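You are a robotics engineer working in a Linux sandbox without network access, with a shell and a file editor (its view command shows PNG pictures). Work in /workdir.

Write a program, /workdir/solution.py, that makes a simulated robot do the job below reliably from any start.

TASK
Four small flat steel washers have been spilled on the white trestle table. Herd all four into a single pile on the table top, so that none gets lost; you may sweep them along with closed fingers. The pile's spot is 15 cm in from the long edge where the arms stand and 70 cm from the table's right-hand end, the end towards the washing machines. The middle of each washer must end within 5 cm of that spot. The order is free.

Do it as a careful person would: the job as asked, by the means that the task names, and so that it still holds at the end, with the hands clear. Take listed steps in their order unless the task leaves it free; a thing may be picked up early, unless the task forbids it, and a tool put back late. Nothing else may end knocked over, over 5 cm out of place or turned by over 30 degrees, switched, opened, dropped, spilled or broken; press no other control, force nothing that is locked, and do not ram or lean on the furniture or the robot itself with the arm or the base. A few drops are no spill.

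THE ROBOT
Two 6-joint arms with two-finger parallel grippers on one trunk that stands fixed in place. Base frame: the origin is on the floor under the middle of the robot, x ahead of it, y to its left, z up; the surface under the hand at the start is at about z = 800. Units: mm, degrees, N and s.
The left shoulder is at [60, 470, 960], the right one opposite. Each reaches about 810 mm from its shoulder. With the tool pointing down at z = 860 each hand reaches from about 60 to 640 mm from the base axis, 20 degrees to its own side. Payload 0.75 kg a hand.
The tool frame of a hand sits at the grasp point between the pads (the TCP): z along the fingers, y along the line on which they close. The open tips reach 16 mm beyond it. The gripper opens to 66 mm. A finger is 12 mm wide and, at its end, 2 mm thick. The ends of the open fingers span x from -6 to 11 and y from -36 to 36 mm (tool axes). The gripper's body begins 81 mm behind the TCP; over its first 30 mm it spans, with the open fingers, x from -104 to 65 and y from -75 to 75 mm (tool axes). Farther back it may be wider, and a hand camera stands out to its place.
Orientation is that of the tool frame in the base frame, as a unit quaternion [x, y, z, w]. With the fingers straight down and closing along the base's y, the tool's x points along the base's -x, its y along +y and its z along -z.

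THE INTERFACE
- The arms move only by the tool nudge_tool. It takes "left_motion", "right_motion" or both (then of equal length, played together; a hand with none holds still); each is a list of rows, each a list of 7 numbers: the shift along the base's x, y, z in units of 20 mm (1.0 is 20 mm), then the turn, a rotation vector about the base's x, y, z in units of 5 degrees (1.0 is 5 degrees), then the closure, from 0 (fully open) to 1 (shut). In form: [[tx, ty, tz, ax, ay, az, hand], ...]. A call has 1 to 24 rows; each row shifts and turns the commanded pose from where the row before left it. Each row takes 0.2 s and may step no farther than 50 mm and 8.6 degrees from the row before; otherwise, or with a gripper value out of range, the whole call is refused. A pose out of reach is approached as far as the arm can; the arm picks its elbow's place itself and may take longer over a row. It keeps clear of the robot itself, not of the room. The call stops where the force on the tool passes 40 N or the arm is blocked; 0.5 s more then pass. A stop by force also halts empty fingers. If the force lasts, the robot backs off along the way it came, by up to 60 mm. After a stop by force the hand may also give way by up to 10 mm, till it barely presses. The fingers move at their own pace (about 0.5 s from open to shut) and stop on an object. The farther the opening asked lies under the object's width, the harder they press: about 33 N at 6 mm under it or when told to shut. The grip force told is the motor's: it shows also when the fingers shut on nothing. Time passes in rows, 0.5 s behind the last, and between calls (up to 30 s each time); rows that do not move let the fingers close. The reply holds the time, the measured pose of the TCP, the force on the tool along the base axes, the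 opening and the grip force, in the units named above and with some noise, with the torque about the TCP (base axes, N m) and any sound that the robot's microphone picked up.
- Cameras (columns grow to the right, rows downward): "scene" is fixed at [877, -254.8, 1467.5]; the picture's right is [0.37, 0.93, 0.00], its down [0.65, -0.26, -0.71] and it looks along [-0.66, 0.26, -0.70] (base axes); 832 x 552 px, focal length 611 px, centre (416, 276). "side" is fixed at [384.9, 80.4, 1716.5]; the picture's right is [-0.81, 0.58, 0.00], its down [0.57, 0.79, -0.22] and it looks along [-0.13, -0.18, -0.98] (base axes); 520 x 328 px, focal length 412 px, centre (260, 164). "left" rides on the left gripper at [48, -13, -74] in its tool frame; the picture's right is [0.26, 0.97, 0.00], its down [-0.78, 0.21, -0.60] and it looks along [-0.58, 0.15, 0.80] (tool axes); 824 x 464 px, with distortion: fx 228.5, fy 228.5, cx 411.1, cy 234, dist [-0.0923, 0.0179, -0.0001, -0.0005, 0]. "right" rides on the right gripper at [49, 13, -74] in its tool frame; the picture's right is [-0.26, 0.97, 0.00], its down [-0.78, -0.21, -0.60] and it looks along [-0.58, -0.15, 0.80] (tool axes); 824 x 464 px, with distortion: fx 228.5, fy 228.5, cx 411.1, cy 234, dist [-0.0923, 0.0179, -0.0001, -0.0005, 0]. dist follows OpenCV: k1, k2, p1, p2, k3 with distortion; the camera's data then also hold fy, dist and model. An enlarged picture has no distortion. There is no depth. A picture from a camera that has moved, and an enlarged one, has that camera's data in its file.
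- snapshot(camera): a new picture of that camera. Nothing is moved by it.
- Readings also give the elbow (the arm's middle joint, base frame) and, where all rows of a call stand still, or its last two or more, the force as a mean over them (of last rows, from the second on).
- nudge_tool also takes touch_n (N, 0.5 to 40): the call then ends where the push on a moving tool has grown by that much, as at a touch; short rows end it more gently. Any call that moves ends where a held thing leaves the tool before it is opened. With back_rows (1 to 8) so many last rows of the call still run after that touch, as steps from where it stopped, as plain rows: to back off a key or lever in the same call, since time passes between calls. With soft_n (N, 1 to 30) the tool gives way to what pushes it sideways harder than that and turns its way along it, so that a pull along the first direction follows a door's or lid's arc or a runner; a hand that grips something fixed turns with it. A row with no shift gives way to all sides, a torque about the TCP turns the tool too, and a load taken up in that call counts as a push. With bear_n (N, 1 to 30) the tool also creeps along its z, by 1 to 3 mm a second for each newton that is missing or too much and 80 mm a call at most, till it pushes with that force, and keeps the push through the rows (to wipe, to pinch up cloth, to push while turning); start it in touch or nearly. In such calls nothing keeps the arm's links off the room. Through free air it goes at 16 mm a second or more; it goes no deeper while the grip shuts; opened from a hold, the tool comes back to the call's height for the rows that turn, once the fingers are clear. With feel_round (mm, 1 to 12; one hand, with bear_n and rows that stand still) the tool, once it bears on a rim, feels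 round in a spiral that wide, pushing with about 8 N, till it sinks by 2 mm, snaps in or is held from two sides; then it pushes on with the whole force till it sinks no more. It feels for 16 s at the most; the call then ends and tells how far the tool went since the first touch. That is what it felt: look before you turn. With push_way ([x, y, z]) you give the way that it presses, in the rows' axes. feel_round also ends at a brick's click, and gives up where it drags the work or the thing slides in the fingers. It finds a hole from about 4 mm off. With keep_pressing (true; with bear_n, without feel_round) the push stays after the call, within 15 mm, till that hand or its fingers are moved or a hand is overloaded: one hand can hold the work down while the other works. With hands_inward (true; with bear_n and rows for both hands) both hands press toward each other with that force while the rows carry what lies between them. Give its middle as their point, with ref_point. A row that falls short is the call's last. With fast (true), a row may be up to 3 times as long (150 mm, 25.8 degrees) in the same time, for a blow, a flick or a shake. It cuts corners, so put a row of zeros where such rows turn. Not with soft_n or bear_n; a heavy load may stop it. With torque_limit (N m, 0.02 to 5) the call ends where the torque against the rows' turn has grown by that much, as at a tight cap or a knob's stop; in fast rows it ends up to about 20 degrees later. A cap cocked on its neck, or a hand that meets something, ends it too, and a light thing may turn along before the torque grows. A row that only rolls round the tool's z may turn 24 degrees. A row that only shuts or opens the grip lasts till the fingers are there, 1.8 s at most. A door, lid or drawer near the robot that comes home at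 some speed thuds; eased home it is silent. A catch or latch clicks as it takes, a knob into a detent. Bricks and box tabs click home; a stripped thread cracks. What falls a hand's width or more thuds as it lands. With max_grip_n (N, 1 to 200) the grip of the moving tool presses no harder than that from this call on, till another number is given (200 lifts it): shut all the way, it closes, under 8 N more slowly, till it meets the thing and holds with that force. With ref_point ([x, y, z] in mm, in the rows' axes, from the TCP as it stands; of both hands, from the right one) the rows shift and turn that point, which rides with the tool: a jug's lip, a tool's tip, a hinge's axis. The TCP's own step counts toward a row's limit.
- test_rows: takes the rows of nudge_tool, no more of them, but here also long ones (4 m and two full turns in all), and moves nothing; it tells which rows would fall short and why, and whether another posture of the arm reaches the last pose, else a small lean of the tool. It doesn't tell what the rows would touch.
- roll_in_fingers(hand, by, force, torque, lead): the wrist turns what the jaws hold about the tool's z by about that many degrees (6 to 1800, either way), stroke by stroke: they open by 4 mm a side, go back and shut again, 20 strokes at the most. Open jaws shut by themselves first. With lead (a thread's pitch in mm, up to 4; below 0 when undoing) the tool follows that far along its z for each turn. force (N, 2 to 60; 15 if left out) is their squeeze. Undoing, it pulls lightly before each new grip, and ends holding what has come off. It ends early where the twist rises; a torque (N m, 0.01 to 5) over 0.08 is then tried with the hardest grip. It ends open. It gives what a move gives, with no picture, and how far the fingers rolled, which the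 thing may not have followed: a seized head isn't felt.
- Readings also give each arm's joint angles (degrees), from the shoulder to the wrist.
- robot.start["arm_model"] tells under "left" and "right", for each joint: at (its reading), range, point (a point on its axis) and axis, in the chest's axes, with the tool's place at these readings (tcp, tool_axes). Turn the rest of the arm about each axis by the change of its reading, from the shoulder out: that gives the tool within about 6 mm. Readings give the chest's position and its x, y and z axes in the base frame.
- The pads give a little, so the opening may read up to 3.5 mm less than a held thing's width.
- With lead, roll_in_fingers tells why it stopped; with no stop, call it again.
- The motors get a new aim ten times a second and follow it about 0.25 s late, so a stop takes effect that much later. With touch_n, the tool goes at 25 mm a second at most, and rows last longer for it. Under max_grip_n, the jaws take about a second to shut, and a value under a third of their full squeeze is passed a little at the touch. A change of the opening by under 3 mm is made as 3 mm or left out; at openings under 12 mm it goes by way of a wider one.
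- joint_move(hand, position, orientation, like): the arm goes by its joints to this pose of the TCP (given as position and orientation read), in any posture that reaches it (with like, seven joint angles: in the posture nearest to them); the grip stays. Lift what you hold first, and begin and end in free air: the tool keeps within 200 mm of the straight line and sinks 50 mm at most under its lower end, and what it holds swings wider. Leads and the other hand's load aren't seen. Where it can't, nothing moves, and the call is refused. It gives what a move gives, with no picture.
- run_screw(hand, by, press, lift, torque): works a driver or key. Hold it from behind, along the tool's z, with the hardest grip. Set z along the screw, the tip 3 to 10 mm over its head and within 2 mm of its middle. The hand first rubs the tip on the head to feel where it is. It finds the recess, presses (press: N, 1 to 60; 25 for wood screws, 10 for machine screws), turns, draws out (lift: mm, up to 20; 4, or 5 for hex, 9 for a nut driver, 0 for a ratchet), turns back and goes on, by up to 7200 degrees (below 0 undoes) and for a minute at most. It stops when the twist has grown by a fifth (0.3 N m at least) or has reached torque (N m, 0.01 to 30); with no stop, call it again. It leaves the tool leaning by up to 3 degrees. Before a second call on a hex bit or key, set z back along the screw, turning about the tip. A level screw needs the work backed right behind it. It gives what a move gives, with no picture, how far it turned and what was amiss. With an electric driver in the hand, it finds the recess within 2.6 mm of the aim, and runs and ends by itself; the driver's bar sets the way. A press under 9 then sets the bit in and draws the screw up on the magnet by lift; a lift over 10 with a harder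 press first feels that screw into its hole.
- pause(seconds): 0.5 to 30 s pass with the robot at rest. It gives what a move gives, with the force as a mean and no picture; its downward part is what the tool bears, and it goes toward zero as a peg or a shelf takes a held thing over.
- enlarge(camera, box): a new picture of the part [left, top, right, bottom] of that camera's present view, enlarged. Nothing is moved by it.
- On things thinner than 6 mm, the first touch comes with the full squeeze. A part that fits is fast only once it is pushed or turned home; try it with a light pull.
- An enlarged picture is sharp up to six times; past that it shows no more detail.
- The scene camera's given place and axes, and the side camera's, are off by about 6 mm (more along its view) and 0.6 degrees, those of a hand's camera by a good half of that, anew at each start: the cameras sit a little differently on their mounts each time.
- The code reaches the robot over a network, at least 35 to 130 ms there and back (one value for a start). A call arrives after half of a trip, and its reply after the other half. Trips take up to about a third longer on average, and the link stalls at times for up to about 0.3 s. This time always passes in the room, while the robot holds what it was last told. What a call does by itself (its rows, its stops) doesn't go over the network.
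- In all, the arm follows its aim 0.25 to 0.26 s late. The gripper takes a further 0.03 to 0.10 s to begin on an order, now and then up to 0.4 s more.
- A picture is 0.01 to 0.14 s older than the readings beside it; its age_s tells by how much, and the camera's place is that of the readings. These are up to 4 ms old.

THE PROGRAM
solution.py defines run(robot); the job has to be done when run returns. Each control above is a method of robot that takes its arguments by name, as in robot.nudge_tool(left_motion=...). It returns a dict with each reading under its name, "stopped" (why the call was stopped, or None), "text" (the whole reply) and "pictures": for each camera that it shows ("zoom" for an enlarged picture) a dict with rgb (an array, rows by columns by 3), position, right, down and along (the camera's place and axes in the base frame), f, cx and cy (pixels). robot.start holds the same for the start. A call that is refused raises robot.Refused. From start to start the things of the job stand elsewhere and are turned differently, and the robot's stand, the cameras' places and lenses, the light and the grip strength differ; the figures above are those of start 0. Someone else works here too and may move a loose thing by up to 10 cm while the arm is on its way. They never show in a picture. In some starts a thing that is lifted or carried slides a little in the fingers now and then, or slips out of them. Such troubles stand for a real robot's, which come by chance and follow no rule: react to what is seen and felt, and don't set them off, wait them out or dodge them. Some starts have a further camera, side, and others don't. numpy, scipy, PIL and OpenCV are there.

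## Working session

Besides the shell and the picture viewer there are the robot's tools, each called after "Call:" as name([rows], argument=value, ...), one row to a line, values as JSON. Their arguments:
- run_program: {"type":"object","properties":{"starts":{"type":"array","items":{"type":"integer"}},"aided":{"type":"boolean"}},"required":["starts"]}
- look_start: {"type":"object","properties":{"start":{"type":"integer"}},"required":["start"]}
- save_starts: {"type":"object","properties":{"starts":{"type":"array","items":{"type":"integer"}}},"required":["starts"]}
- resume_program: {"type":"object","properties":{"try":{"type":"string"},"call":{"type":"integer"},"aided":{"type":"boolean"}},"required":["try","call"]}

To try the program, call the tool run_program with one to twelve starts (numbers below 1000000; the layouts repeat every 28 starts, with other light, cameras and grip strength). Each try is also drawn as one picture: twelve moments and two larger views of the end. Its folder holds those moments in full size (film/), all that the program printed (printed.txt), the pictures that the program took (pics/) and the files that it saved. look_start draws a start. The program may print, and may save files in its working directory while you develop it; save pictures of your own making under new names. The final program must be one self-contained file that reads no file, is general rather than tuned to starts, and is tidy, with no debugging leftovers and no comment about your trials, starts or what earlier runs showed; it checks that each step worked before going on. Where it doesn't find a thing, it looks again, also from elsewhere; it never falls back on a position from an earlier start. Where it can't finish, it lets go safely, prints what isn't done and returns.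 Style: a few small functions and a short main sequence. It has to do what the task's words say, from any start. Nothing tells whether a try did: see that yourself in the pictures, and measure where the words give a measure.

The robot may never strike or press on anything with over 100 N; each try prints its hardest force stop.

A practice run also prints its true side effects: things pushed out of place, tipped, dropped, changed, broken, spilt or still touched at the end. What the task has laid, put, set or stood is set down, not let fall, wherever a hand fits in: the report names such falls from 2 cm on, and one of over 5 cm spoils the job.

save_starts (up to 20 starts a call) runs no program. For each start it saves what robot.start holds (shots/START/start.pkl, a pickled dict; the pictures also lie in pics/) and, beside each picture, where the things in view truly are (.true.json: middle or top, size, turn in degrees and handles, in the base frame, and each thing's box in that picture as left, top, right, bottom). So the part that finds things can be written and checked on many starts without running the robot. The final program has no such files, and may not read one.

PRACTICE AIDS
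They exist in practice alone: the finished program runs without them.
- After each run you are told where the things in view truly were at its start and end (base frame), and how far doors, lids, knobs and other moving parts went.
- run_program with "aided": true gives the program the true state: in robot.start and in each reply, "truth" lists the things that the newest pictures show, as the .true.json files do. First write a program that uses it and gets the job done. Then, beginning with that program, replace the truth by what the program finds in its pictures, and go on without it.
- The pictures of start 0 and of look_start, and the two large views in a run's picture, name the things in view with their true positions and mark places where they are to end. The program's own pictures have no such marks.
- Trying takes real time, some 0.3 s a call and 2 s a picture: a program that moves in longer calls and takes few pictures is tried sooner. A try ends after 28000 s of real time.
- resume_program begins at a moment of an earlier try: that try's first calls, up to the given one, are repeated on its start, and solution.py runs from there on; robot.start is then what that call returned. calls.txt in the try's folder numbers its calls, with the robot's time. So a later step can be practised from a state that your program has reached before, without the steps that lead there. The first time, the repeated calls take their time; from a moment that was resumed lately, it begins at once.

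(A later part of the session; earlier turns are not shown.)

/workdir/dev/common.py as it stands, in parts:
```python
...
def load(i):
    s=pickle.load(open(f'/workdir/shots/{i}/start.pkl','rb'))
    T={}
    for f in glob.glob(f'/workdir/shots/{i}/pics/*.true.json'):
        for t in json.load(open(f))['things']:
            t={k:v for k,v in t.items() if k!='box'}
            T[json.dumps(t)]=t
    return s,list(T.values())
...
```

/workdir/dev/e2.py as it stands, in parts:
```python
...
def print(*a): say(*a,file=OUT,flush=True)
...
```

Call:
run_program(starts=[42,43,39,32,19,45,0,35], aided=true)

```text
start 42: the program ran to its end; ended at 323 s after 256 calls; force stops 0; side effects: none; picture: runs/012_start42/film.png
truly, at the start (base frame, mm): fender washer middle [335.0, 80.0, 801.0], turned -126.0 degrees; trestle table top [600.0, -25.0, 800.0], turned -90.0 degrees; fender washer middle [304.0, -322.0, 801.0], turned 115.0 degrees; fender washer middle [477.0, -55.0, 801.0], turned 89.0 degrees; fender washer middle [430.0, 224.0, 801.0], turned -141.0 degrees; magazine catch middle [574.0, -293.0, 830.0], slid to -0.0 (shut 0.0, open 4.0); nailer magazine middle [642.0, -293.0, 842.0], slid to 0.1 (shut 0.0, open 70.0); radio tuning knob middle [333.0, -433.0, 856.0], turned to 0.0 degrees (shut 0.0, open 270.0); radio volume knob middle [331.0, -479.0, 856.0], turned to 0.0 degrees (shut 0.0, open 270.0); brad nailer middle [680.0, -365.0, 830.0], turned -90.0 degrees; nailer trigger middle [700.0, -378.0, 830.0], slid to -0.0 (shut 0.0, open 6.0); radio middle [278.0, -530.0, 896.0], turned 88.0 degrees; nailer nose middle [750.0, -269.0, 830.0], slid to -0.0 (shut 0.0, open 6.0); wax tin middle [644.0, 100.0, 814.0], turned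 -90.0 degrees; oak sill middle [514.0, 400.0, 808.0], turned -90.0 degrees; air hose middle [652.0, -631.0, 804.0]
truly, at the end (base frame, mm): fender washer middle [329.0, -59.0, 801.0], turned -130.0 degrees; trestle table top [600.0, -25.0, 800.0], turned -90.0 degrees; fender washer middle [330.0, -31.0, 801.0], turned 99.0 degrees; fender washer middle [353.0, -62.0, 801.0], turned 89.0 degrees; fender washer middle [355.0, -37.0, 801.0], turned -132.0 degrees; radio tuning knob middle [333.0, -433.0, 856.0], turned to 0.0 degrees (shut 0.0, open 270.0); radio volume knob middle [331.0, -479.0, 856.0], turned to 0.0 degrees (shut 0.0, open 270.0); radio middle [278.0, -530.0, 896.0], turned 88.0 degrees; oak sill middle [514.0, 400.0, 808.0], turned -90.0 degrees; magazine catch middle [574.0, -293.0, 830.0], slid to -0.0 (shut 0.0, open 4.0); nailer magazine middle [642.0, -293.0, 842.0], slid to 0.1 (shut 0.0, open 70.0)
truly, parts that move: magazine catch slides from 0 (shut) to 4 (open) mm: -0 at the start, -0 to -0 on the way, -0 at the end; nailer magazine slides from 0 (shut) to 70 (open) mm: 0.1 at the start, 0.1 to 0.1 on the way, 0.1 at the end; radio tuning knob turns from 0 (shut) to 270 (open) degrees: 0 at the start, 0 to 0 on the way, 0 at the end; radio volume knob turns from 0 (shut) to 270 (open) degrees: 0 at the start, 0 to 0 on the way, 0 at the end; nailer trigger slides from 0 (shut) to 6 (open) mm: -0 at the start, -0 to -0 on the way, -0 at the end; nailer nose slides from 0 (shut) to 6 (open) mm: -0 at the start, -0 to -0 on the way, -0 at the end
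herd: no washer is seen near [359. -23.]
Done: all four washers lie in the pile.
RESULT [23. 28. 12. 14.] centre [-8.  3.] spot err [-13.   3.] mis -3.5 laps 2 t 322.5 calls 170 pics 85

start 43: the program ran to its end; ended at 215 s after 176 calls; force stops 0; side effects: none; picture: runs/012_start43/film.png
truly, at the start (base frame, mm): fender washer middle [269.0, 28.0, 801.0], turned 42.0 degrees; trestle table top [600.0, -25.0, 800.0], turned -90.0 degrees; fender washer middle [305.0, -362.0, 801.0], turned -137.0 degrees; fender washer middle [465.0, 6.0, 801.0], turned -105.0 degrees; fender washer middle [335.0, 138.0, 801.0], turned 145.0 degrees; radio tuning knob middle [333.0, -433.0, 856.0], turned to 0.0 degrees (shut 0.0, open 270.0); magazine catch middle [574.0, -293.0, 830.0], slid to -0.0 (shut 0.0, open 4.0); radio volume knob middle [331.0, -479.0, 856.0], turned to 0.0 degrees (shut 0.0, open 270.0); nailer magazine middle [642.0, -293.0, 842.0], slid to 0.1 (shut 0.0, open 70.0); wax tin middle [600.0, 55.0, 814.0], turned -90.0 degrees; radio middle [278.0, -530.0, 896.0], turned 88.0 degrees; brad nailer middle [680.0, -365.0, 830.0], turned -90.0 degrees; nailer trigger middle [700.0, -378.0, 830.0], slid to -0.0 (shut 0.0, open 6.0); oak sill middle [470.0, 355.0, 808.0], turned -90.0 degrees; nailer nose middle [750.0, -269.0, 830.0], slid to -0.0 (shut 0.0, open 6.0); door casing piece middle [715.0, -57.0, 807.0], turned -86.0 degrees
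truly, at the end (base frame, mm): fender washer middle [341.0, -41.0, 801.0], turned 44.0 degrees; trestle table top [600.0, -25.0, 800.0], turned -90.0 degrees; fender washer middle [330.0, -64.0, 801.0], turned -136.0 degrees; fender washer middle [359.0, -72.0, 801.0], turned -108.0 degrees; fender washer middle [362.0, -48.0, 801.0], turned 145.0 degrees; radio tuning knob middle [333.0, -433.0, 856.0], turned to 0.0 degrees (shut 0.0, open 270.0); radio volume knob middle [331.0, -479.0, 856.0], turned to 0.0 degrees (shut 0.0, open 270.0); radio middle [278.0, -530.0, 896.0], turned 88.0 degrees; oak sill middle [470.0, 355.0, 808.0], turned -90.0 degrees; magazine catch middle [574.0, -293.0, 830.0], slid to -0.0 (shut 0.0, open 4.0); nailer magazine middle [642.0, -293.0, 842.0], slid to 0.1 (shut 0.0, open 70.0); primed baseboard middle [630.0, 355.0, 808.0], turned -90.0 degrees
truly, parts that move: radio tuning knob turns from 0 (shut) to 270 (open) degrees: 0 at the start, 0 to 0 on the way, 0 at the end; magazine catch slides from 0 (shut) to 4 (open) mm: -0 at the start, -0 to -0 on the way, -0 at the end; radio volume knob turns from 0 (shut) to 270 (open) degrees: 0 at the start, 0 to 0 on the way, 0 at the end; nailer magazine slides from 0 (shut) to 70 (open) mm: 0.1 at the start, 0.1 to 0.1 on the way, 0.1 at the end; nailer trigger slides from 0 (shut) to 6 (open) mm: -0 at the start, -0 to -0 on the way, -0 at the end; nailer nose slides from 0 (shut) to 6 (open) mm: -0 at the start, -0 to -0 on the way, -0 at the end; compressor fan turns from 0 (shut) to 360 (open) degrees: 0 at the start, 0 to 0 on the way, 0 at the end
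Done: all four washers lie in the pile.
RESULT [13. 24. 24. 12.] centre [-2. -6.] spot err [-8. -6.] mis 8.6 laps 1 t 214.9 calls 117 pics 58

start 39: the program ran to its end; ended at 296 s after 235 calls; force stops 0; side effects: none; picture: runs/012_start39/film.png
truly, at the start (base frame, mm): fender washer middle [276.0, 43.0, 801.0], turned -133.0 degrees; trestle table top [600.0, -25.0, 800.0], turned -90.0 degrees; fender washer middle [270.0, -349.0, 801.0], turned 111.0 degrees; fender washer middle [503.0, 23.0, 801.0], turned 93.0 degrees; fender washer middle [377.0, 162.0, 801.0], turned -81.0 degrees; radio tuning knob middle [333.0, -433.0, 856.0], turned to 0.0 degrees (shut 0.0, open 270.0); magazine catch middle [574.0, -293.0, 830.0], slid to -0.0 (shut 0.0, open 4.0); radio volume knob middle [331.0, -479.0, 856.0], turned to 0.0 degrees (shut 0.0, open 270.0); wax tin middle [600.0, 55.0, 814.0], turned -90.0 degrees; oak sill middle [470.0, 355.0, 808.0], turned -90.0 degrees; nailer magazine middle [642.0, -293.0, 842.0], slid to 0.1 (shut 0.0, open 70.0); radio middle [278.0, -530.0, 896.0], turned 88.0 degrees; brad nailer middle [680.0, -365.0, 830.0], turned -90.0 degrees; nailer trigger middle [700.0, -378.0, 830.0], slid to -0.0 (shut 0.0, open 6.0); primed baseboard middle [630.0, 355.0, 808.0], turned -90.0 degrees; nailer nose middle [750.0, -269.0, 830.0], slid to -0.0 (shut 0.0, open 6.0)
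truly, at the end (base frame, mm): fender washer middle [333.0, -38.0, 801.0], turned -131.0 degrees; trestle table top [600.0, -25.0, 800.0], turned -90.0 degrees; fender washer middle [363.0, -67.0, 801.0], turned 106.0 degrees; fender washer middle [358.0, -37.0, 801.0], turned 96.0 degrees; fender washer middle [336.0, -60.0, 801.0], turned -85.0 degrees; radio tuning knob middle [333.0, -433.0, 856.0], turned to 0.0 degrees (shut 0.0, open 270.0); radio volume knob middle [331.0, -479.0, 856.0], turned to 0.0 degrees (shut 0.0, open 270.0); radio middle [278.0, -530.0, 896.0], turned 88.0 degrees; oak sill middle [470.0, 355.0, 808.0], turned -90.0 degrees; nailer magazine middle [642.0, -293.0, 842.0], slid to 0.1 (shut 0.0, open 70.0); primed baseboard middle [630.0, 355.0, 808.0], turned -90.0 degrees
truly, parts that move: radio tuning knob turns from 0 (shut) to 270 (open) degrees: 0 at the start, 0 to 0 on the way, 0 at the end; magazine catch slides from 0 (shut) to 4 (open) mm: -0 at the start, -0 to -0 on the way, -0 at the end; radio volume knob turns from 0 (shut) to 270 (open) degrees: 0 at the start, 0 to 0 on the way, 0 at the end; nailer magazine slides from 0 (shut) to 70 (open) mm: 0.1 at the start, 0.1 to 0.1 on the way, 0.1 at the end; nailer trigger slides from 0 (shut) to 6 (open) mm: -0 at the start, -0 to -0 on the way, -0 at the end; nailer nose slides from 0 (shut) to 6 (open) mm: -0 at the start, -0 to -0 on the way, -0 at the end; compressor fan turns from 0 (shut) to 360 (open) degrees: 0 at the start, 0 to 0 on the way, 0 at the end
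herd: no washer is seen near [261.  50.]
Done: all four washers lie in the pile.
RESULT [21. 21. 15. 17.] centre [-2. -0.] spot err [-15.  -5.] mis 8.4 laps 2 t 296.2 calls 156 pics 78

start 32: the program ran to its end; ended at 223 s after 184 calls; force stops 0; side effects: none; picture: runs/012_start32/film.png
truly, at the start (base frame, mm): fender washer middle [234.0, 70.0, 801.0], turned -16.0 degrees; trestle table top [600.0, -25.0, 800.0], turned -90.0 degrees; fender washer middle [277.0, -305.0, 801.0], turned -9.0 degrees; fender washer middle [439.0, -40.0, 801.0], turned -126.0 degrees; fender washer middle [414.0, 113.0, 801.0], turned 48.0 degrees; wax tin middle [553.0, 100.0, 814.0], turned -90.0 degrees; radio tuning knob middle [333.0, -433.0, 856.0], turned to 0.0 degrees (shut 0.0, open 270.0); magazine catch middle [574.0, -293.0, 830.0], slid to -0.0 (shut 0.0, open 4.0); oak sill middle [423.0, 400.0, 808.0], turned -90.0 degrees; radio volume knob middle [331.0, -479.0, 856.0], turned to 0.0 degrees (shut 0.0, open 270.0); door casing piece middle [668.0, -12.0, 807.0], turned -86.0 degrees; nailer magazine middle [642.0, -293.0, 842.0], slid to 0.1 (shut 0.0, open 70.0); radio middle [278.0, -530.0, 896.0], turned 88.0 degrees; primed baseboard middle [583.0, 400.0, 808.0], turned -90.0 degrees
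truly, at the end (base frame, mm): fender washer middle [337.0, -56.0, 801.0], turned -15.0 degrees; trestle table top [600.0, -25.0, 800.0], turned -90.0 degrees; fender washer middle [335.0, -28.0, 801.0], turned -7.0 degrees; fender washer middle [364.0, -35.0, 801.0], turned -143.0 degrees; fender washer middle [361.0, -60.0, 801.0], turned 36.0 degrees; radio tuning knob middle [333.0, -433.0, 856.0], turned to 0.0 degrees (shut 0.0, open 270.0); radio volume knob middle [331.0, -479.0, 856.0], turned to 0.0 degrees (shut 0.0, open 270.0); radio middle [278.0, -530.0, 896.0], turned 88.0 degrees; oak sill middle [423.0, 400.0, 808.0], turned -90.0 degrees; magazine catch middle [574.0, -293.0, 830.0], slid to -0.0 (shut 0.0, open 4.0); primed baseboard middle [583.0, 400.0, 808.0], turned -90.0 degrees; nailer magazine middle [642.0, -293.0, 842.0], slid to 0.1 (shut 0.0, open 70.0)
truly, parts that move: radio tuning knob turns from 0 (shut) to 270 (open) degrees: 0 at the start, 0 to 0 on the way, 0 at the end; magazine catch slides from 0 (shut) to 4 (open) mm: -0 at the start, -0 to -0 on the way, -0 at the end; radio volume knob turns from 0 (shut) to 270 (open) degrees: 0 at the start, 0 to 0 on the way, 0 at the end; nailer magazine slides from 0 (shut) to 70 (open) mm: 0.1 at the start, 0.1 to 0.1 on the way, 0.1 at the end; nailer nose slides from 0 (shut) to 6 (open) mm: -0 at the start, -0 to -0 on the way, -0 at the end; nailer trigger slides from 0 (shut) to 6 (open) mm: -0 at the start, -0 to -0 on the way, -0 at the end; compressor fan turns from 0 (shut) to 360 (open) degrees: 0 at the start, 0 to 0 on the way, 0 at the end
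Done: all four washers lie in the pile.
RESULT [14. 27. 21. 15.] centre [-1.  5.] spot err [0. 5.] mis -0.9 laps 1 t 222.8 calls 121 pics 62

start 19: the program ran to its end; ended at 251 s after 206 calls; force stops 0; side effects: none; picture: runs/012_start19/film.png
truly, at the start (base frame, mm): fender washer middle [272.0, 41.0, 801.0], turned -98.0 degrees; trestle table top [600.0, -25.0, 800.0], turned -90.0 degrees; fender washer middle [250.0, -108.0, 801.0], turned 132.0 degrees; fender washer middle [441.0, -10.0, 801.0], turned 18.0 degrees; fender washer middle [347.0, 191.0, 801.0], turned 123.0 degrees; magazine catch middle [574.0, -293.0, 830.0], slid to -0.0 (shut 0.0, open 4.0); radio tuning knob middle [333.0, -433.0, 856.0], turned to 0.0 degrees (shut 0.0, open 270.0); wax tin middle [600.0, 70.0, 814.0], turned -90.0 degrees; oak sill middle [470.0, 370.0, 808.0], turned -90.0 degrees; radio volume knob middle [331.0, -479.0, 856.0], turned to 0.0 degrees (shut 0.0, open 270.0); nailer magazine middle [642.0, -293.0, 842.0], slid to 0.1 (shut 0.0, open 70.0); radio middle [278.0, -530.0, 896.0], turned 88.0 degrees; door casing piece middle [715.0, -42.0, 807.0], turned -86.0 degrees; primed baseboard middle [630.0, 370.0, 808.0], turned -90.0 degrees
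truly, at the end (base frame, mm): fender washer middle [368.0, -59.0, 801.0], turned -97.0 degrees; trestle table top [600.0, -25.0, 800.0], turned -90.0 degrees; fender washer middle [342.0, -69.0, 801.0], turned 129.0 degrees; fender washer middle [365.0, -35.0, 801.0], turned 15.0 degrees; fender washer middle [342.0, -42.0, 801.0], turned 128.0 degrees; radio tuning knob middle [333.0, -433.0, 856.0], turned to 0.0 degrees (shut 0.0, open 270.0); radio middle [278.0, -530.0, 896.0], turned 88.0 degrees; oak sill middle [470.0, 370.0, 808.0], turned -90.0 degrees; primed baseboard middle [630.0, 370.0, 808.0], turned -90.0 degrees; nailer magazine middle [642.0, -293.0, 842.0], slid to 0.1 (shut 0.0, open 70.0)
truly, parts that move: magazine catch slides from 0 (shut) to 4 (open) mm: -0 at the start, -0 to -0 on the way, -0 at the end; radio tuning knob turns from 0 (shut) to 270 (open) degrees: 0 at the start, 0 to 0 on the way, 0 at the end; radio volume knob turns from 0 (shut) to 270 (open) degrees: 0 at the start, 0 to 0 on the way, 0 at the end; nailer magazine slides from 0 (shut) to 70 (open) mm: 0.1 at the start, 0.1 to 0.1 on the way, 0.1 at the end; nailer nose slides from 0 (shut) to 6 (open) mm: -0 at the start, -0 to -0 on the way, -0 at the end; compressor fan turns from 0 (shut) to 360 (open) degrees: 0 at the start, 0 to 0 on the way, 0 at the end
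herd: no washer is seen near [275.  38.]
Done: all four washers lie in the pile.
RESULT [20. 21. 21. 11.] centre [ 4. -1.] spot err [ 5. -1.] mis 8.3 laps 2 t 251.1 calls 137 pics 68

start 45: the program ran to its end; ended at 337 s after 271 calls; force stops 0; side effects: none; picture: runs/012_start45/film.png
truly, at the start (base frame, mm): fender washer middle [236.0, 76.0, 801.0], turned -35.0 degrees; trestle table top [600.0, -25.0, 800.0], turned -90.0 degrees; fender washer middle [363.0, -227.0, 801.0], turned -119.0 degrees; fender washer middle [487.0, 13.0, 801.0], turned 1.0 degrees; fender washer middle [470.0, 165.0, 801.0], turned -81.0 degrees; radio tuning knob middle [333.0, -433.0, 856.0], turned to 0.0 degrees (shut 0.0, open 270.0); magazine catch middle [574.0, -293.0, 830.0], slid to -0.0 (shut 0.0, open 4.0); radio volume knob middle [331.0, -479.0, 856.0], turned to 0.0 degrees (shut 0.0, open 270.0); nailer magazine middle [642.0, -293.0, 842.0], slid to 0.1 (shut 0.0, open 70.0); radio middle [278.0, -530.0, 896.0], turned 88.0 degrees; oak sill middle [507.0, 400.0, 808.0], turned -90.0 degrees; wax tin middle [637.0, 100.0, 814.0], turned -90.0 degrees; brad nailer middle [680.0, -365.0, 830.0], turned -90.0 degrees; nailer trigger middle [700.0, -378.0, 830.0], slid to -0.0 (shut 0.0, open 6.0); nailer nose middle [750.0, -269.0, 830.0], slid to -0.0 (shut 0.0, open 6.0)
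truly, at the end (base frame, mm): fender washer middle [344.0, -66.0, 801.0], turned -34.0 degrees; trestle table top [600.0, -25.0, 800.0], turned -90.0 degrees; fender washer middle [371.0, -68.0, 801.0], turned -114.0 degrees; fender washer middle [367.0, -39.0, 801.0], turned 16.0 degrees; fender washer middle [343.0, -45.0, 801.0], turned -76.0 degrees; radio middle [278.0, -530.0, 896.0], turned 88.0 degrees; oak sill middle [507.0, 400.0, 808.0], turned -90.0 degrees; magazine catch middle [574.0, -293.0, 830.0], slid to -0.0 (shut 0.0, open 4.0); nailer magazine middle [642.0, -293.0, 842.0], slid to 0.1 (shut 0.0, open 70.0); primed baseboard middle [667.0, 400.0, 808.0], turned -90.0 degrees
truly, parts that move: radio tuning knob turns from 0 (shut) to 270 (open) degrees: 0 at the start, 0 to 0 on the way, 0 at the end; magazine catch slides from 0 (shut) to 4 (open) mm: -0 at the start, -0 to -0 on the way, -0 at the end; radio volume knob turns from 0 (shut) to 270 (open) degrees: 0 at the start, 0 to 0 on the way, 0 at the end; nailer magazine slides from 0 (shut) to 70 (open) mm: 0.1 at the start, 0.1 to 0.1 on the way, 0.1 at the end; nailer trigger slides from 0 (shut) to 6 (open) mm: -0 at the start, -0 to -0 on the way, -0 at the end; nailer nose slides from 0 (shut) to 6 (open) mm: -0 at the start, -0 to -0 on the way, -0 at the end; compressor fan turns from 0 (shut) to 360 (open) degrees: 0 at the start, 0 to 0 on the way, 0 at the end
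herd: no washer is seen near [ 368. -235.]
herd: the fingertip did not come down on the washer
Done: all four washers lie in the pile.
RESULT [17. 28. 20.  9.] centre [ 6. -4.] spot err [ 3. -6.] mis 10.2 laps 2 t 336.5 calls 185 pics 85

start 0: the program ran to its end; ended at 253 s after 204 calls; force stops 0; side effects: none; picture: runs/012_start0/film.png
truly, at the start (base frame, mm): fender washer middle [289.0, 69.0, 801.0], turned 135.0 degrees; trestle table top [600.0, -75.0, 800.0], turned -90.0 degrees; fender washer middle [360.0, -226.0, 801.0], turned -63.0 degrees; fender washer middle [589.0, -60.0, 801.0], turned -133.0 degrees; fender washer middle [445.0, 106.0, 801.0], turned -36.0 degrees; radio tuning knob middle [333.0, -483.0, 856.0], turned to 0.0 degrees (shut 0.0, open 270.0); magazine catch middle [574.0, -343.0, 830.0], slid to -0.0 (shut 0.0, open 4.0); oak sill middle [501.0, 350.0, 808.0], turned -90.0 degrees; radio volume knob middle [331.0, -529.0, 856.0], turned to 0.0 degrees (shut 0.0, open 270.0); nailer magazine middle [642.0, -343.0, 842.0], slid to 0.1 (shut 0.0, open 70.0); wax tin middle [631.0, 50.0, 814.0], turned -90.0 degrees
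truly, at the end (base frame, mm): fender washer middle [337.0, -84.0, 801.0], turned 138.0 degrees; trestle table top [600.0, -75.0, 800.0], turned -90.0 degrees; fender washer middle [366.0, -112.0, 801.0], turned -64.0 degrees; fender washer middle [329.0, -106.0, 801.0], turned -135.0 degrees; fender washer middle [358.0, -86.0, 801.0], turned -43.0 degrees; radio tuning knob middle [333.0, -483.0, 856.0], turned to 0.0 degrees (shut 0.0, open 270.0); radio volume knob middle [331.0, -529.0, 856.0], turned to 0.0 degrees (shut 0.0, open 270.0); radio middle [278.0, -580.0, 896.0], turned 88.0 degrees; oak sill middle [501.0, 350.0, 808.0], turned -90.0 degrees; nailer magazine middle [642.0, -343.0, 842.0], slid to 0.1 (shut 0.0, open 70.0); primed baseboard middle [661.0, 350.0, 808.0], turned -90.0 degrees
truly, parts that move: radio tuning knob turns from 0 (shut) to 270 (open) degrees: 0 at the start, 0 to 0 on the way, 0 at the end; magazine catch slides from 0 (shut) to 4 (open) mm: -0 at the start, -0 to -0 on the way, -0 at the end; radio volume knob turns from 0 (shut) to 270 (open) degrees: 0 at the start, 0 to 0 on the way, 0 at the end; nailer magazine slides from 0 (shut) to 70 (open) mm: 0.1 at the start, 0.1 to 0.1 on the way, 0.1 at the end; nailer nose slides from 0 (shut) to 6 (open) mm: -0 at the start, -0 to -0 on the way, -0 at the end; nailer trigger slides from 0 (shut) to 6 (open) mm: -0 at the start, -0 to -0 on the way, -0 at the end; compressor fan turns from 0 (shut) to 360 (open) degrees: 0 at the start, 0 to 0 on the way, 0 at the end
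herd: no washer is seen near [ 354. -226.]
Done: all four washers lie in the pile.
RESULT [21. 20. 22. 16.] centre [-2.  3.] spot err [-3.  2.] mis 0.8 laps 2 t 253.3 calls 131 pics 72

start 35: the program ran to its end; ended at 329 s after 248 calls; force stops 1, the hardest at 40 N; side effects: none; picture: runs/012_start35/film.png
truly, at the start (base frame, mm): fender washer middle [260.0, 124.0, 801.0], turned -26.0 degrees; trestle table top [600.0, -25.0, 800.0], turned -90.0 degrees; fender washer middle [305.0, -249.0, 801.0], turned 165.0 degrees; fender washer middle [503.0, 102.0, 801.0], turned 155.0 degrees; fender washer middle [393.0, 248.0, 801.0], turned -97.0 degrees; wax tin middle [600.0, 142.0, 814.0], turned -90.0 degrees; oak sill middle [470.0, 442.0, 808.0], turned -90.0 degrees; magazine catch middle [574.0, -293.0, 830.0], slid to -0.0 (shut 0.0, open 4.0); radio tuning knob middle [333.0, -433.0, 856.0], turned to 0.0 degrees (shut 0.0, open 270.0); nailer magazine middle [642.0, -293.0, 842.0], slid to 0.1 (shut 0.0, open 70.0); primed baseboard middle [630.0, 442.0, 808.0], turned -90.0 degrees; radio volume knob middle [331.0, -479.0, 856.0], turned to 0.0 degrees (shut 0.0, open 270.0); door casing piece middle [715.0, 30.0, 807.0], turned -86.0 degrees
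truly, at the end (base frame, mm): fender washer middle [345.0, -42.0, 801.0], turned -16.0 degrees; trestle table top [600.0, -25.0, 800.0], turned -90.0 degrees; fender washer middle [333.0, -67.0, 801.0], turned 162.0 degrees; fender washer middle [362.0, -77.0, 801.0], turned 149.0 degrees; fender washer middle [363.0, -53.0, 801.0], turned -94.0 degrees; radio tuning knob middle [333.0, -433.0, 856.0], turned to 0.0 degrees (shut 0.0, open 270.0); radio middle [278.0, -530.0, 896.0], turned 88.0 degrees; oak sill middle [470.0, 442.0, 808.0], turned -90.0 degrees; nailer magazine middle [642.0, -293.0, 842.0], slid to 0.1 (shut 0.0, open 70.0); primed baseboard middle [630.0, 442.0, 808.0], turned -90.0 degrees
truly, parts that move: magazine catch slides from 0 (shut) to 4 (open) mm: -0 at the start, -0 to -0 on the way, -0 at the end; radio tuning knob turns from 0 (shut) to 270 (open) degrees: 0 at the start, 0 to 0 on the way, 0 at the end; nailer magazine slides from 0 (shut) to 70 (open) mm: 0.1 at the start, 0.1 to 0.1 on the way, 0.1 at the end; radio volume knob turns from 0 (shut) to 270 (open) degrees: 0 at the start, 0 to 0 on the way, 0 at the end; nailer nose slides from 0 (shut) to 6 (open) mm: -0 at the start, -0 to -0 on the way, -0 at the end; compressor fan turns from 0 (shut) to 360 (open) degrees: 0 at the start, 0 to 0 on the way, 0 at the end; nailer trigger slides from 0 (shut) to 6 (open) mm: -0 at the start, -0 to -0 on the way, -0 at the end
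herd: no washer is seen near [ 302. -232.]
herd: no washer is seen near [591. -92.]
count_pile: the right arm was stopped: stopped in row 2 (right hand): the force on the tool passed its limit at 40 N (the readings are from after the stop); the commanded pose is now the measured one
Done: all four washers lie in the pile.
RESULT [ 9. 24. 30. 13.] centre [  1. -10.] spot err [-10. -10.] mis 18.5 laps 2 t 329.2 calls 164 pics 83
```

```bash
cd /workdir; grep -n -A14 STRAYS runs/012_start35/out.txt | tail -15 | cut -c1-190; echo; grep -n -v -e survey -e measure_ -e park -e slide runs/012_start45/out.txt | awk '/herd\/pin/' | cut -c1-170 | sed -n '1,200p' | grep -n -B1 -A0 -E '^[0-9]+:[0-9]+ ' | tail -70 | cut -c1-170 | head -60
```

```text
163:STRAYS [[590.0, -92.0], [293.0, -333.0]] true [[337.0, -53.0], [295.0, -330.0], [357.0, -77.0], [363.0, -53.0]]
164-    herd/pin/travel right [ 590.  -92. 1035.] err [-1.2 -3.5 -5. ] lean [-0.56 -0.24] F [-24. -21. -10.]
165-    herd/pin right [590. -92. 880.] err [-3.9 -1.5  2.4] lean [-0.44 -0.16] F [-10.  -8.   2.]
166-66 herd/pin right tip [586.1 -93.1 882.4] found [[591.49, -92.19, 9.0, 0.46]] true []
167-    herd/pin right [591. -92. 835.] err [-3.3 -0.2 -2.5] lean [-0.4  -0.16] F [-18. -11.   2.]
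168-67 herd/pin right tip [588.2 -92.4 832.5] found [] true []
169-    count_pile/travel/rise right [588. -92. 880.] err [ -0.5  -3.4 -30.3] lean [-0.41 -0.14] F [-2. -3. -8.]
170-    count_pile/travel/rise right [588. -92. 880.] err [2.3 1.8 3. ] lean [-0.44 -0.16] F [14. 11. -4.]
171-    count_pile/travel/rise right [ 590.  -91. 1035.] err [ 3.9  3.3 24.2] lean [-0.58 -0.25] F [-24. -20. -12.]
172-    count_pile/travel/rise right [ 590.  -91. 1035.] err [  3.1   4.3 -14.8] lean [-0.55 -0.24] F [28. 22.  8.]
173-    count_pile/travel/rise right [ 590.  -91. 1035.] err [-1.2  1.5 -4.8] lean [-0.55 -0.24] F [-10.  -8.  -1.]
174-    herd/align/align/pin/travel right [ 293. -333. 1035.] err [3.9 2.9 1.5] lean [-0.2  0. ] F [9. 7. 4.]
175-    herd/align/align/pin right [ 293. -333.  880.] err [-3.2 -2.5  8.1] lean [-0.2   0.35] F [2. 2. 9.]
176-68 herd/align/align/pin right tip [ 289.6 -335.3  888.1] found [[284.73, -326.23, 15.83, 0.94]] true [[295.0, -330.0, 34.0]]
177-    herd/align/align/pin right [ 285. -326.  835.] err [ 0.5  0.1 -0.1] lean [-0.21  0.32] F [1. 2. 6.]

2-27:    herd/pin left [491.  11. 880.] err [-1.8 -1.   4. ] lean [-0.37  0.17] F [-4.  6.  2.]
3:28:12 herd/pin left tip [489.   10.5 884. ] found [[491.86, 10.95, 14.6, 0.76]] true [[487.0, 13.0, 28.0]]
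4-29:    herd/pin left [492.  11. 835.] err [-1.9  3.2 -3.3] lean [-0.31  0.15] F [-7.  6.  2.]
5:30:13 herd/pin left tip [489.9  14.1 831.7] found [[487.36, 7.95, 14.6, 0.79]] true [[487.0, 13.0, 28.0]]
6-31:    herd/pin left [487.   8. 808.] err [ 3.4 -0.4  6.5] lean [-0.32  0.17] F [ 4. -4.  5.]
7:32:14 herd/pin left tip [492.1   5.9 801.8] found [[485.11, 4.87, 14.6, 0.0]] true [[489.0, 11.0, 28.0]]
--
9-54:    herd/pin right [474.   0. 880.] err [-3.1  1.2  4.9] lean [-0.37 -0.17] F [-6. -9.  2.]
10:55:21 herd/pin right tip [471.4   1.2 884.9] found [[480.62, 4.53, 14.34, 0.82]] true [[478.0, 10.0, 28.0]]
11-56:    herd/pin right [481.   5. 835.] err [-2.1 -1.8 -4.1] lean [-0.35 -0.15] F [-18. -21.   2.]
12:57:22 herd/pin right tip [478.6   2.7 830.9] found [[478.12, 5.53, 14.6, 0.82]] true [[478.0, 10.0, 28.0]]
13-58:    herd/pin right [478.   6. 808.] err [1.7 0.1 0.8] lean [-0.33 -0.16] F [-16. -18.   2.]
14:59:23 herd/pin right tip [483.3  10.4 801.7] found [[477.79, 7.93, 14.6, 0.0]] true [[480.0, 12.0, 28.0]]
--
17-74:    herd/pin right [241.  76. 880.] err [-0.9  3.   6.9] lean [-0.25 -0.14] F [0. 4. 5.]
18:75:29 herd/pin right tip [240.2  78.8 886.9] found [[238.0, 73.32, 11.04, 0.8]] true [[236.0, 76.0, 22.0]]
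19-76:    herd/pin right [238.  73. 835.] err [ 1.3 -2.2 -1.7] lean [-0.23 -0.08] F [2. 6. 6.]
20:77:30 herd/pin right tip [239.3  71.1 833.3] found [[235.0, 72.82, 11.1, 0.68]] true [[236.0, 76.0, 22.0]]
21-78:    herd/pin right [235.  73. 808.] err [-0.5  0.6 -1.9] lean [-0.21 -0.08] F [-2. -4.  4.]
22:79:31 herd/pin right tip [234.6  76.1 799.9] found [[234.14, 74.06, 11.1, 0.0]] true [[236.0, 77.0, 22.0]]
--
27-101:    herd/pin right [ 370. -230.  880.] err [ 0.3 -0.8 12.8] lean [-0.22 -0.03] F [3. 1. 6.]
28:102:39 herd/pin right tip [ 370.5 -230.5  892.8] found [[367.57, -234.68, 17.48, 0.71]] true [[363.0, -227.0, 34.0]]
29-103:    herd/pin right [ 368. -235.  835.] err [-0.1 -1.  -0.9] lean [-0.2  0. ] F [2. 2. 7.]
30:104:40 herd/pin right tip [ 367.5 -235.7  834.1] found [] true [[361.0, -284.0, 34.0]]
--
32-116:    herd/pin left [473. 157. 880.] err [ 2.8 -2.7  5.2] lean [-0.21  0.  ] F [ 4. -2.  7.]
33:117:42 herd/pin left tip [476.2 154.4 885.2] found [[479.27, 166.94, 11.02, 0.97]] true [[470.0, 165.0, 22.0]]
34-118:    herd/pin left [479. 167. 835.] err [-0.7 -0.8  0.2] lean [-0.2  0. ] F [ 3. -4.  7.]
35:119:43 herd/pin left tip [478.6 166.1 835.2] found [[472.77, 163.44, 11.1, 0.87]] true [[470.0, 165.0, 22.0]]
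36-120:    herd/pin left [473. 163. 808.] err [-0.1  2.6 -0.2] lean [-0.2  -0.01] F [ 2. -0.  6.]
37:121:44 herd/pin left tip [474.5 164.1 801.4] found [[470.97, 158.56, 11.1, 0.0]] true [[472.0, 164.0, 22.0]]
--
39-133:    herd/pin right [384.   1. 880.] err [-0.5  1.1  8.3] lean [-0.25 -0.1 ] F [2. 5. 7.]
40:134:48 herd/pin right tip [383.6   2.4 888.3] found [[381.6, 5.15, 10.64, 0.83], [361.11, -45.78, 14.33, 0.77], [347.65, -69.2, 10.64, 0.84]] true [[344.0, -65.0, 22.0
41-135:    herd/pin right [382.   5. 835.] err [-0.8 -5.3 -5.7] lean [-0.23 -0.03] F [ -9. -18.   2.]
42:136:49 herd/pin right tip [380.8  -0.1 829.3] found [[378.6, 5.65, 11.1, 0.73]] true [[357.0, -42.0, 28.0], [378.0, 10.0, 22.0]]
43-137:    herd/pin right [379.   6. 808.] err [-0.5  1.3  0.5] lean [-0.2  -0.04] F [-2. -2.  5.]
44:138:50 herd/pin right tip [379.7  10.2 800.4] found [[378.24, 6.66, 11.1, 0.0]] true [[379.0, 11.0, 22.0]]
--
46-163:    herd/pin right [591. -91. 880.] err [-2.9  0.2  6.3] lean [-0.44 -0.16] F [-13. -10.   1.]
47:164:65 herd/pin right tip [588.2 -90.8 886.3] found [[591.8, -97.64, 9.0, 0.43]] true []
48-165:    herd/pin right [592. -98. 835.] err [-2.2  1.6  2.8] lean [-0.41 -0.16] F [4. 4. 5.]
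49:166:66 herd/pin right tip [589.6 -96.  837.8] found [[589.3, -96.64, 9.0, 0.42]] true []
50-167:    herd/pin right [589. -97. 808.] err [-1.1 -3.3 -6.2] lean [-0.39 -0.12] F [-22. -19.   3.]
51:168:67 herd/pin right tip [590.4 -98.2 800.8] found [] true []
--
54-171:    herd/pin right [589. -97. 835.] err [ 2.7 -1.2 14.3] lean [-0.42 -0.17] F [20. 14.  0.]
55:172:68 herd/pin right tip [592.  -97.8 849.3] found [[589.8, -97.64, 9.0, 0.44]] true []
56-173:    herd/pin right [590. -98. 808.] err [ 2.   0.1 16.4] lean [-0.41 -0.14] F [-23. -20.   1.]
57:174:69 herd/pin right tip [593.7 -95.4 801.2] found [] true []
--
60-177:    herd/pin right [590. -98. 835.] err [ 2.4 -0.5 17.4] lean [-0.42 -0.18] F [11. 10. -1.]
61:178:70 herd/pin right tip [592.2 -98.1 852.4] found [[589.8, -97.14, 9.0, 0.43]] true []
62-179:    herd/pin right [590. -97. 808.] err [ 0.5 -2.2 12.6] lean [-0.41 -0.14] F [-22. -19.   2.]
63:180:71 herd/pin right tip [593.7 -96.6 801.2] found [] true []
--
66-183:    herd/pin right [590. -97. 835.] err [ 0.9  2.  17.3] lean [-0.42 -0.18] F [20. 16.  0.]
67:184:72 herd/pin right tip [590.7 -95.1 852.3] found [[589.8, -97.14, 9.0, 0.48]] true []
68-185:    herd/pin right [590. -97. 808.] err [-0.3 -2.5 14.4] lean [-0.41 -0.13] F [-22. -18.   2.]
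```

```bash
cd /workdir; cat > dev/frc.py <<'E'
import re,glob,numpy as np,pickle
from numpy.linalg import norm
R=[];S=[]
for d in sorted(glob.glob('/workdir/runs/009*')+glob.glob('/workdir/runs/01*')):
    st=int(d.split('start')[-1])
    for l in open(d+'/out.txt'):
        m=re.match(r'\s+(\S+) (left|right) \[(.*?)\] err \[(.*?)\] lean \[(.*?)\] F \[(.*?)\]',l)
        if m:
            p=np.array(m[3].split(),float); F=np.array(m[6].split(),float); sh=(60,470 if m[2]=='left' else -470)
            R.append((st,norm(p[:2]-sh),p[2],norm(F)))
    for e in pickle.load(open(d+'/log.pkl','rb')):
        if e.get('found') is not None and e['label'].endswith('pin') and not e['touching']:
            for w in e['found']:
                t=len(e['W']) and norm(e['W'][:,:2]-w[:2],axis=1).min()<32
                S.append((st,t,w[3],w[2],norm(w[:2]-e['tip'][:2])))
R=np.array(R);S=np.array(S)
for name,k in (('high',R[:,2]>1000),('hover',(R[:,2]<1000)&(R[:,2]>820)),('low',R[:,2]<820)):
    print(name,[(lo,int(R[k&(R[:,1]>=lo)&(R[:,1]<lo+25),3].max(initial=0))) for lo in range(400,700,25)])
t=S[(S[:,1]==1)&(S[:,4]<45)]; print('true',t[t[:,2].argsort()][:8].round(2)); f=S[S[:,1]==0]; print('false',f[f[:,2].argsort()][-8:].round(2))
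E
python dev/frc.py
```

```text
high [(400, 21), (425, 22), (450, 26), (475, 27), (500, 30), (525, 28), (550, 33), (575, 30), (600, 35), (625, 38), (650, 39), (675, 0)]
hover [(400, 10), (425, 9), (450, 18), (475, 23), (500, 25), (525, 26), (550, 29), (575, 29), (600, 28), (625, 30), (650, 30), (675, 0)]
low [(400, 20), (425, 22), (450, 23), (475, 24), (500, 26), (525, 27), (550, 28), (575, 30), (600, 31), (625, 30), (650, 29), (675, 0)]
true [[10.    1.    0.43  9.    8.52]
 [10.    1.    0.44 12.84  5.49]
 [42.    1.    0.45 16.   28.87]
 [10.    1.    0.46  9.   29.81]
 [10.    1.    0.51  9.   36.13]
 [10.    1.    0.57 10.05  6.1 ]
 [41.    1.    0.58 10.05 15.91]
 [42.    1.    0.59 16.62 44.39]]
false [[45.    0.    0.44  9.    2.24]
 [14.    0.    0.44  9.   55.33]
 [41.    0.    0.45  9.   21.73]
 [19.    0.    0.46  9.   62.96]
 [35.    0.    0.46  9.    5.46]
 [ 7.    0.    0.47  9.   44.46]
 [45.    0.    0.48  9.    2.22]
 [32.    0.    0.53 11.8  38.91]]
```

```bash
cd /workdir; grep -v '^    ' runs/012_start42/out.txt | grep -v slide | cut -c1-200 | head -40; grep '0.53' runs/012_start32/out.txt | cut -c1-250
```

```text
SPOT [336.51 -47.19] [600.0, -25.0, 800.0]
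STRAYS [[472.0, -41.0], [318.0, 108.0], [312.0, -321.0], [424.0, 239.0]] true [[335.0, 80.0], [304.0, -322.0], [477.0, -55.0], [430.0, 224.0]]
12 herd/align/align/pin right tip [467.5 -42.1 887.3] found [[464.98, -54.97, 14.21, 0.88]] true [[477.0, -55.0, 28.0]]
13 herd/align/align/pin right tip [466.5 -55.8 834.9] found [[469.48, -57.97, 14.25, 0.77]] true [[477.0, -55.0, 28.0]]
14 herd/align/align/pin right tip [470.7 -55.5 800. ] found [[476.23, -60.48, 14.25, 0.0]] true [[478.0, -54.0, 28.0]]
FIXED [[476.9, -57.3, 14.8, 0.9]] hand [476.23 -60.48] true [[475.0, -58.0, 801.0, 28.0]]
FIXED [[486.2, -55.0, 15.3, 0.9]] hand [476.23 -60.48] true [[475.0, -58.0, 801.0, 28.0]]
MISREADING [ 0.   -3.45  0.  ]
17 herd/pin right tip [469.3 -40.  886. ] found [[463.22, -54.39, 14.15, 0.89]] true [[475.0, -58.0, 28.0]]
18 herd/pin right tip [465.9 -55.4 836.3] found [[467.22, -56.89, 14.25, 0.83]] true [[475.0, -58.0, 28.0]]
19 herd/pin right tip [468.  -54.3 800. ] found [[474.47, -59.32, 14.25, 0.0]] true [[477.0, -56.0, 28.0]]
24 count_pile right tip [345.4 -46.  860.1] found [[337.01, -58.19, 13.9, 0.94]] true [[349.0, -60.0, 28.0]]
25 herd/pin right tip [316.8 107.5 882.6] found [[323.08, 78.69, 10.9, 0.89]] true [[335.0, 80.0, 22.0]]
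26 herd/pin right tip [322.8  80.7 837. ] found [[328.58, 77.19, 10.4, 0.83]] true [[335.0, 80.0, 22.0]]
27 herd/pin right tip [328.1  78.  799.8] found [[334.61, 77.53, 10.4, 0.0]] true [[336.0, 82.0, 22.0]]
28 herd/pin right tip [334.5  81.6 863.5] found [[325.63, 74.84, 11.1, 0.75]] true [[334.0, 76.0, 22.0]]
29 herd/pin right tip [335.2  75.2 799.8] found [[334.7, 74.23, 11.1, 0.0]] true [[335.0, 79.0, 22.0]]
34 count_pile right tip [343.2 -48.1 865.1] found [[336.98, -57.98, 14.02, 0.92], [314.97, -38.53, 11.15, 0.84]] true [[326.0, -41.0, 22.0], [349.0, -60.0, 28.0]]
35 herd/pin right tip [ 310.1 -324.5  885.1] found [[279.32, -315.47, 16.43, 0.94]] true [[304.0, -322.0, 34.0]]
36 herd/pin right tip [ 283.1 -314.4  836.5] found [[281.82, -319.97, 16.0, 0.91]] true [[304.0, -322.0, 34.0]]
37 herd/pin right tip [ 280.1 -320.7  797. ] found [[287.61, -330.25, 16.0, 0.0]] true [[304.0, -322.0, 34.0]]
38 herd/pin right tip [ 288.  -323.4  842.7] found [[280.07, -321.62, 16.0, 0.94]] true [[303.0, -324.0, 34.0]]
39 herd/pin right tip [ 288.1 -327.5  796.6] found [[288.62, -329.46, 16.0, 0.0]] true [[304.0, -324.0, 34.0]]
48 count_pile right tip [345.2 -47.  865.6] found [[336.73, -59.31, 13.32, 0.87], [338.27, -28.47, 16.56, 0.78], [312.57, -40.29, 10.8, 0.81]] true [[324.0, -42.0, 22.0], [349.0, -30.0, 34.0], [349.0,
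49 herd/pin left tip [426.3 235.7 884.3] found [[430.09, 232.62, 10.2, 0.97]] true [[430.0, 224.0, 22.0]]
50 herd/pin left tip [428.9 234.  835.9] found [[430.59, 230.12, 10.05, 0.96]] true [[430.0, 224.0, 22.0]]
51 herd/pin left tip [434.1 230.4 800.8] found [[433.07, 226.89, 10.05, 0.0]] true [[432.0, 222.0, 22.0]]
55 herd/pin right tip [359.9  13.6 886.7] found [[338.82, 12.78, 11.84, 0.76], [335.93, -27.76, 16.3, 0.77], [310.44, -40.5, 10.62, 0.79], [335.93, -57.88, 14.27, 0.83]] true [[324.0, -42.0, 22.0], [3
56 herd/pin right tip [338.9  11.6 828.2] found [[342.82, 10.28, 11.1, 0.84]] true [[324.0, -42.0, 22.0], [349.0, -30.0, 34.0], [352.0, 10.0, 22.0]]
57 herd/pin right tip [342.   12.8 799.2] found [[347.96, 8.35, 11.1, 0.0]] true [[353.0, 11.0, 22.0]]
58 herd/pin right tip [347.8  12.3 862.2] found [[340.52, 9.63, 11.1, 0.87], [337.02, -28.87, 16.0, 0.8]] true [[324.0, -42.0, 22.0], [349.0, -30.0, 34.0], [352.0, 9.0, 22.0]]
59 herd/pin right tip [348.1   9.7 799.4] found [[350.09, 7.68, 11.1, 0.0]] true [[353.0, 10.0, 22.0]]
64 count_pile right tip [344.7 -45.4 865.7] found [[342.8, -35.77, 10.44, 0.59], [337.15, -60.41, 13.31, 0.87], [315.6, -35.26, 16.55, 0.69]] true [[304.0, -50.0, 22.0], [327.0, -37.0, 34.0], [349.0, 
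STRAYS [[359.0, -23.0], [304.0, -52.0]] true [[304.0, -50.0], [327.0, -37.0], [349.0, -61.0], [354.0, -38.0]]
73 herd/pin right tip [356.3 -24.5 882.8] found [[340.41, -33.28, 11.01, 0.67], [334.68, -58.5, 13.01, 0.86], [312.9, -33.86, 16.62, 0.59]] true [[304.0, -50.0, 22.0], [327.0, -37.0, 34.0], [349.0, -6
74 count_pile right tip [342.9 -47.  855.8] found [[344.01, -36.69, 10.4, 0.63], [337.51, -60.19, 13.2, 0.87], [316.01, -35.19, 16.7, 0.67]] true [[304.0, -50.0, 22.0], [327.0, -37.0, 34.0], [349.0, -
75 herd/pin right tip [299.  -55.8 893.5] found [[287.61, -48.19, 11.13, 0.6], [311.38, -35.39, 15.83, 0.64], [330.89, -60.99, 13.27, 0.89], [337.59, -36.61, 9.85, 0.68]] true [[304.0, -50.0, 22.0], [
76 herd/pin right tip [290.4 -49.6 838.6] found [[293.61, -51.19, 10.75, 0.65], [317.11, -38.69, 16.0, 0.45]] true [[304.0, -50.0, 22.0], [327.0, -37.0, 34.0], [349.0, -61.0, 28.0]]
77 herd/pin right tip [293.2 -51.1 799.5] found [[300.24, -51.59, 10.75, 0.0]] true [[306.0, -48.0, 22.0]]
78 herd/pin right tip [300.9 -48.3 858.1] found [[292.01, -52.54, 11.1, 0.82], [316.51, -36.54, 16.35, 0.68], [333.51, -62.54, 12.5, 0.68]] true [[304.0, -52.0, 22.0], [328.0, -36.0, 34.0], [349.0, -6
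18 herd/pin right tip [435.1 -37.8 834.4] found [[436.6, -43.93, 14.25, 0.85], [404.6, -61.93, 11.8, 0.53]] true [[438.0, -43.0, 28.0]]
```

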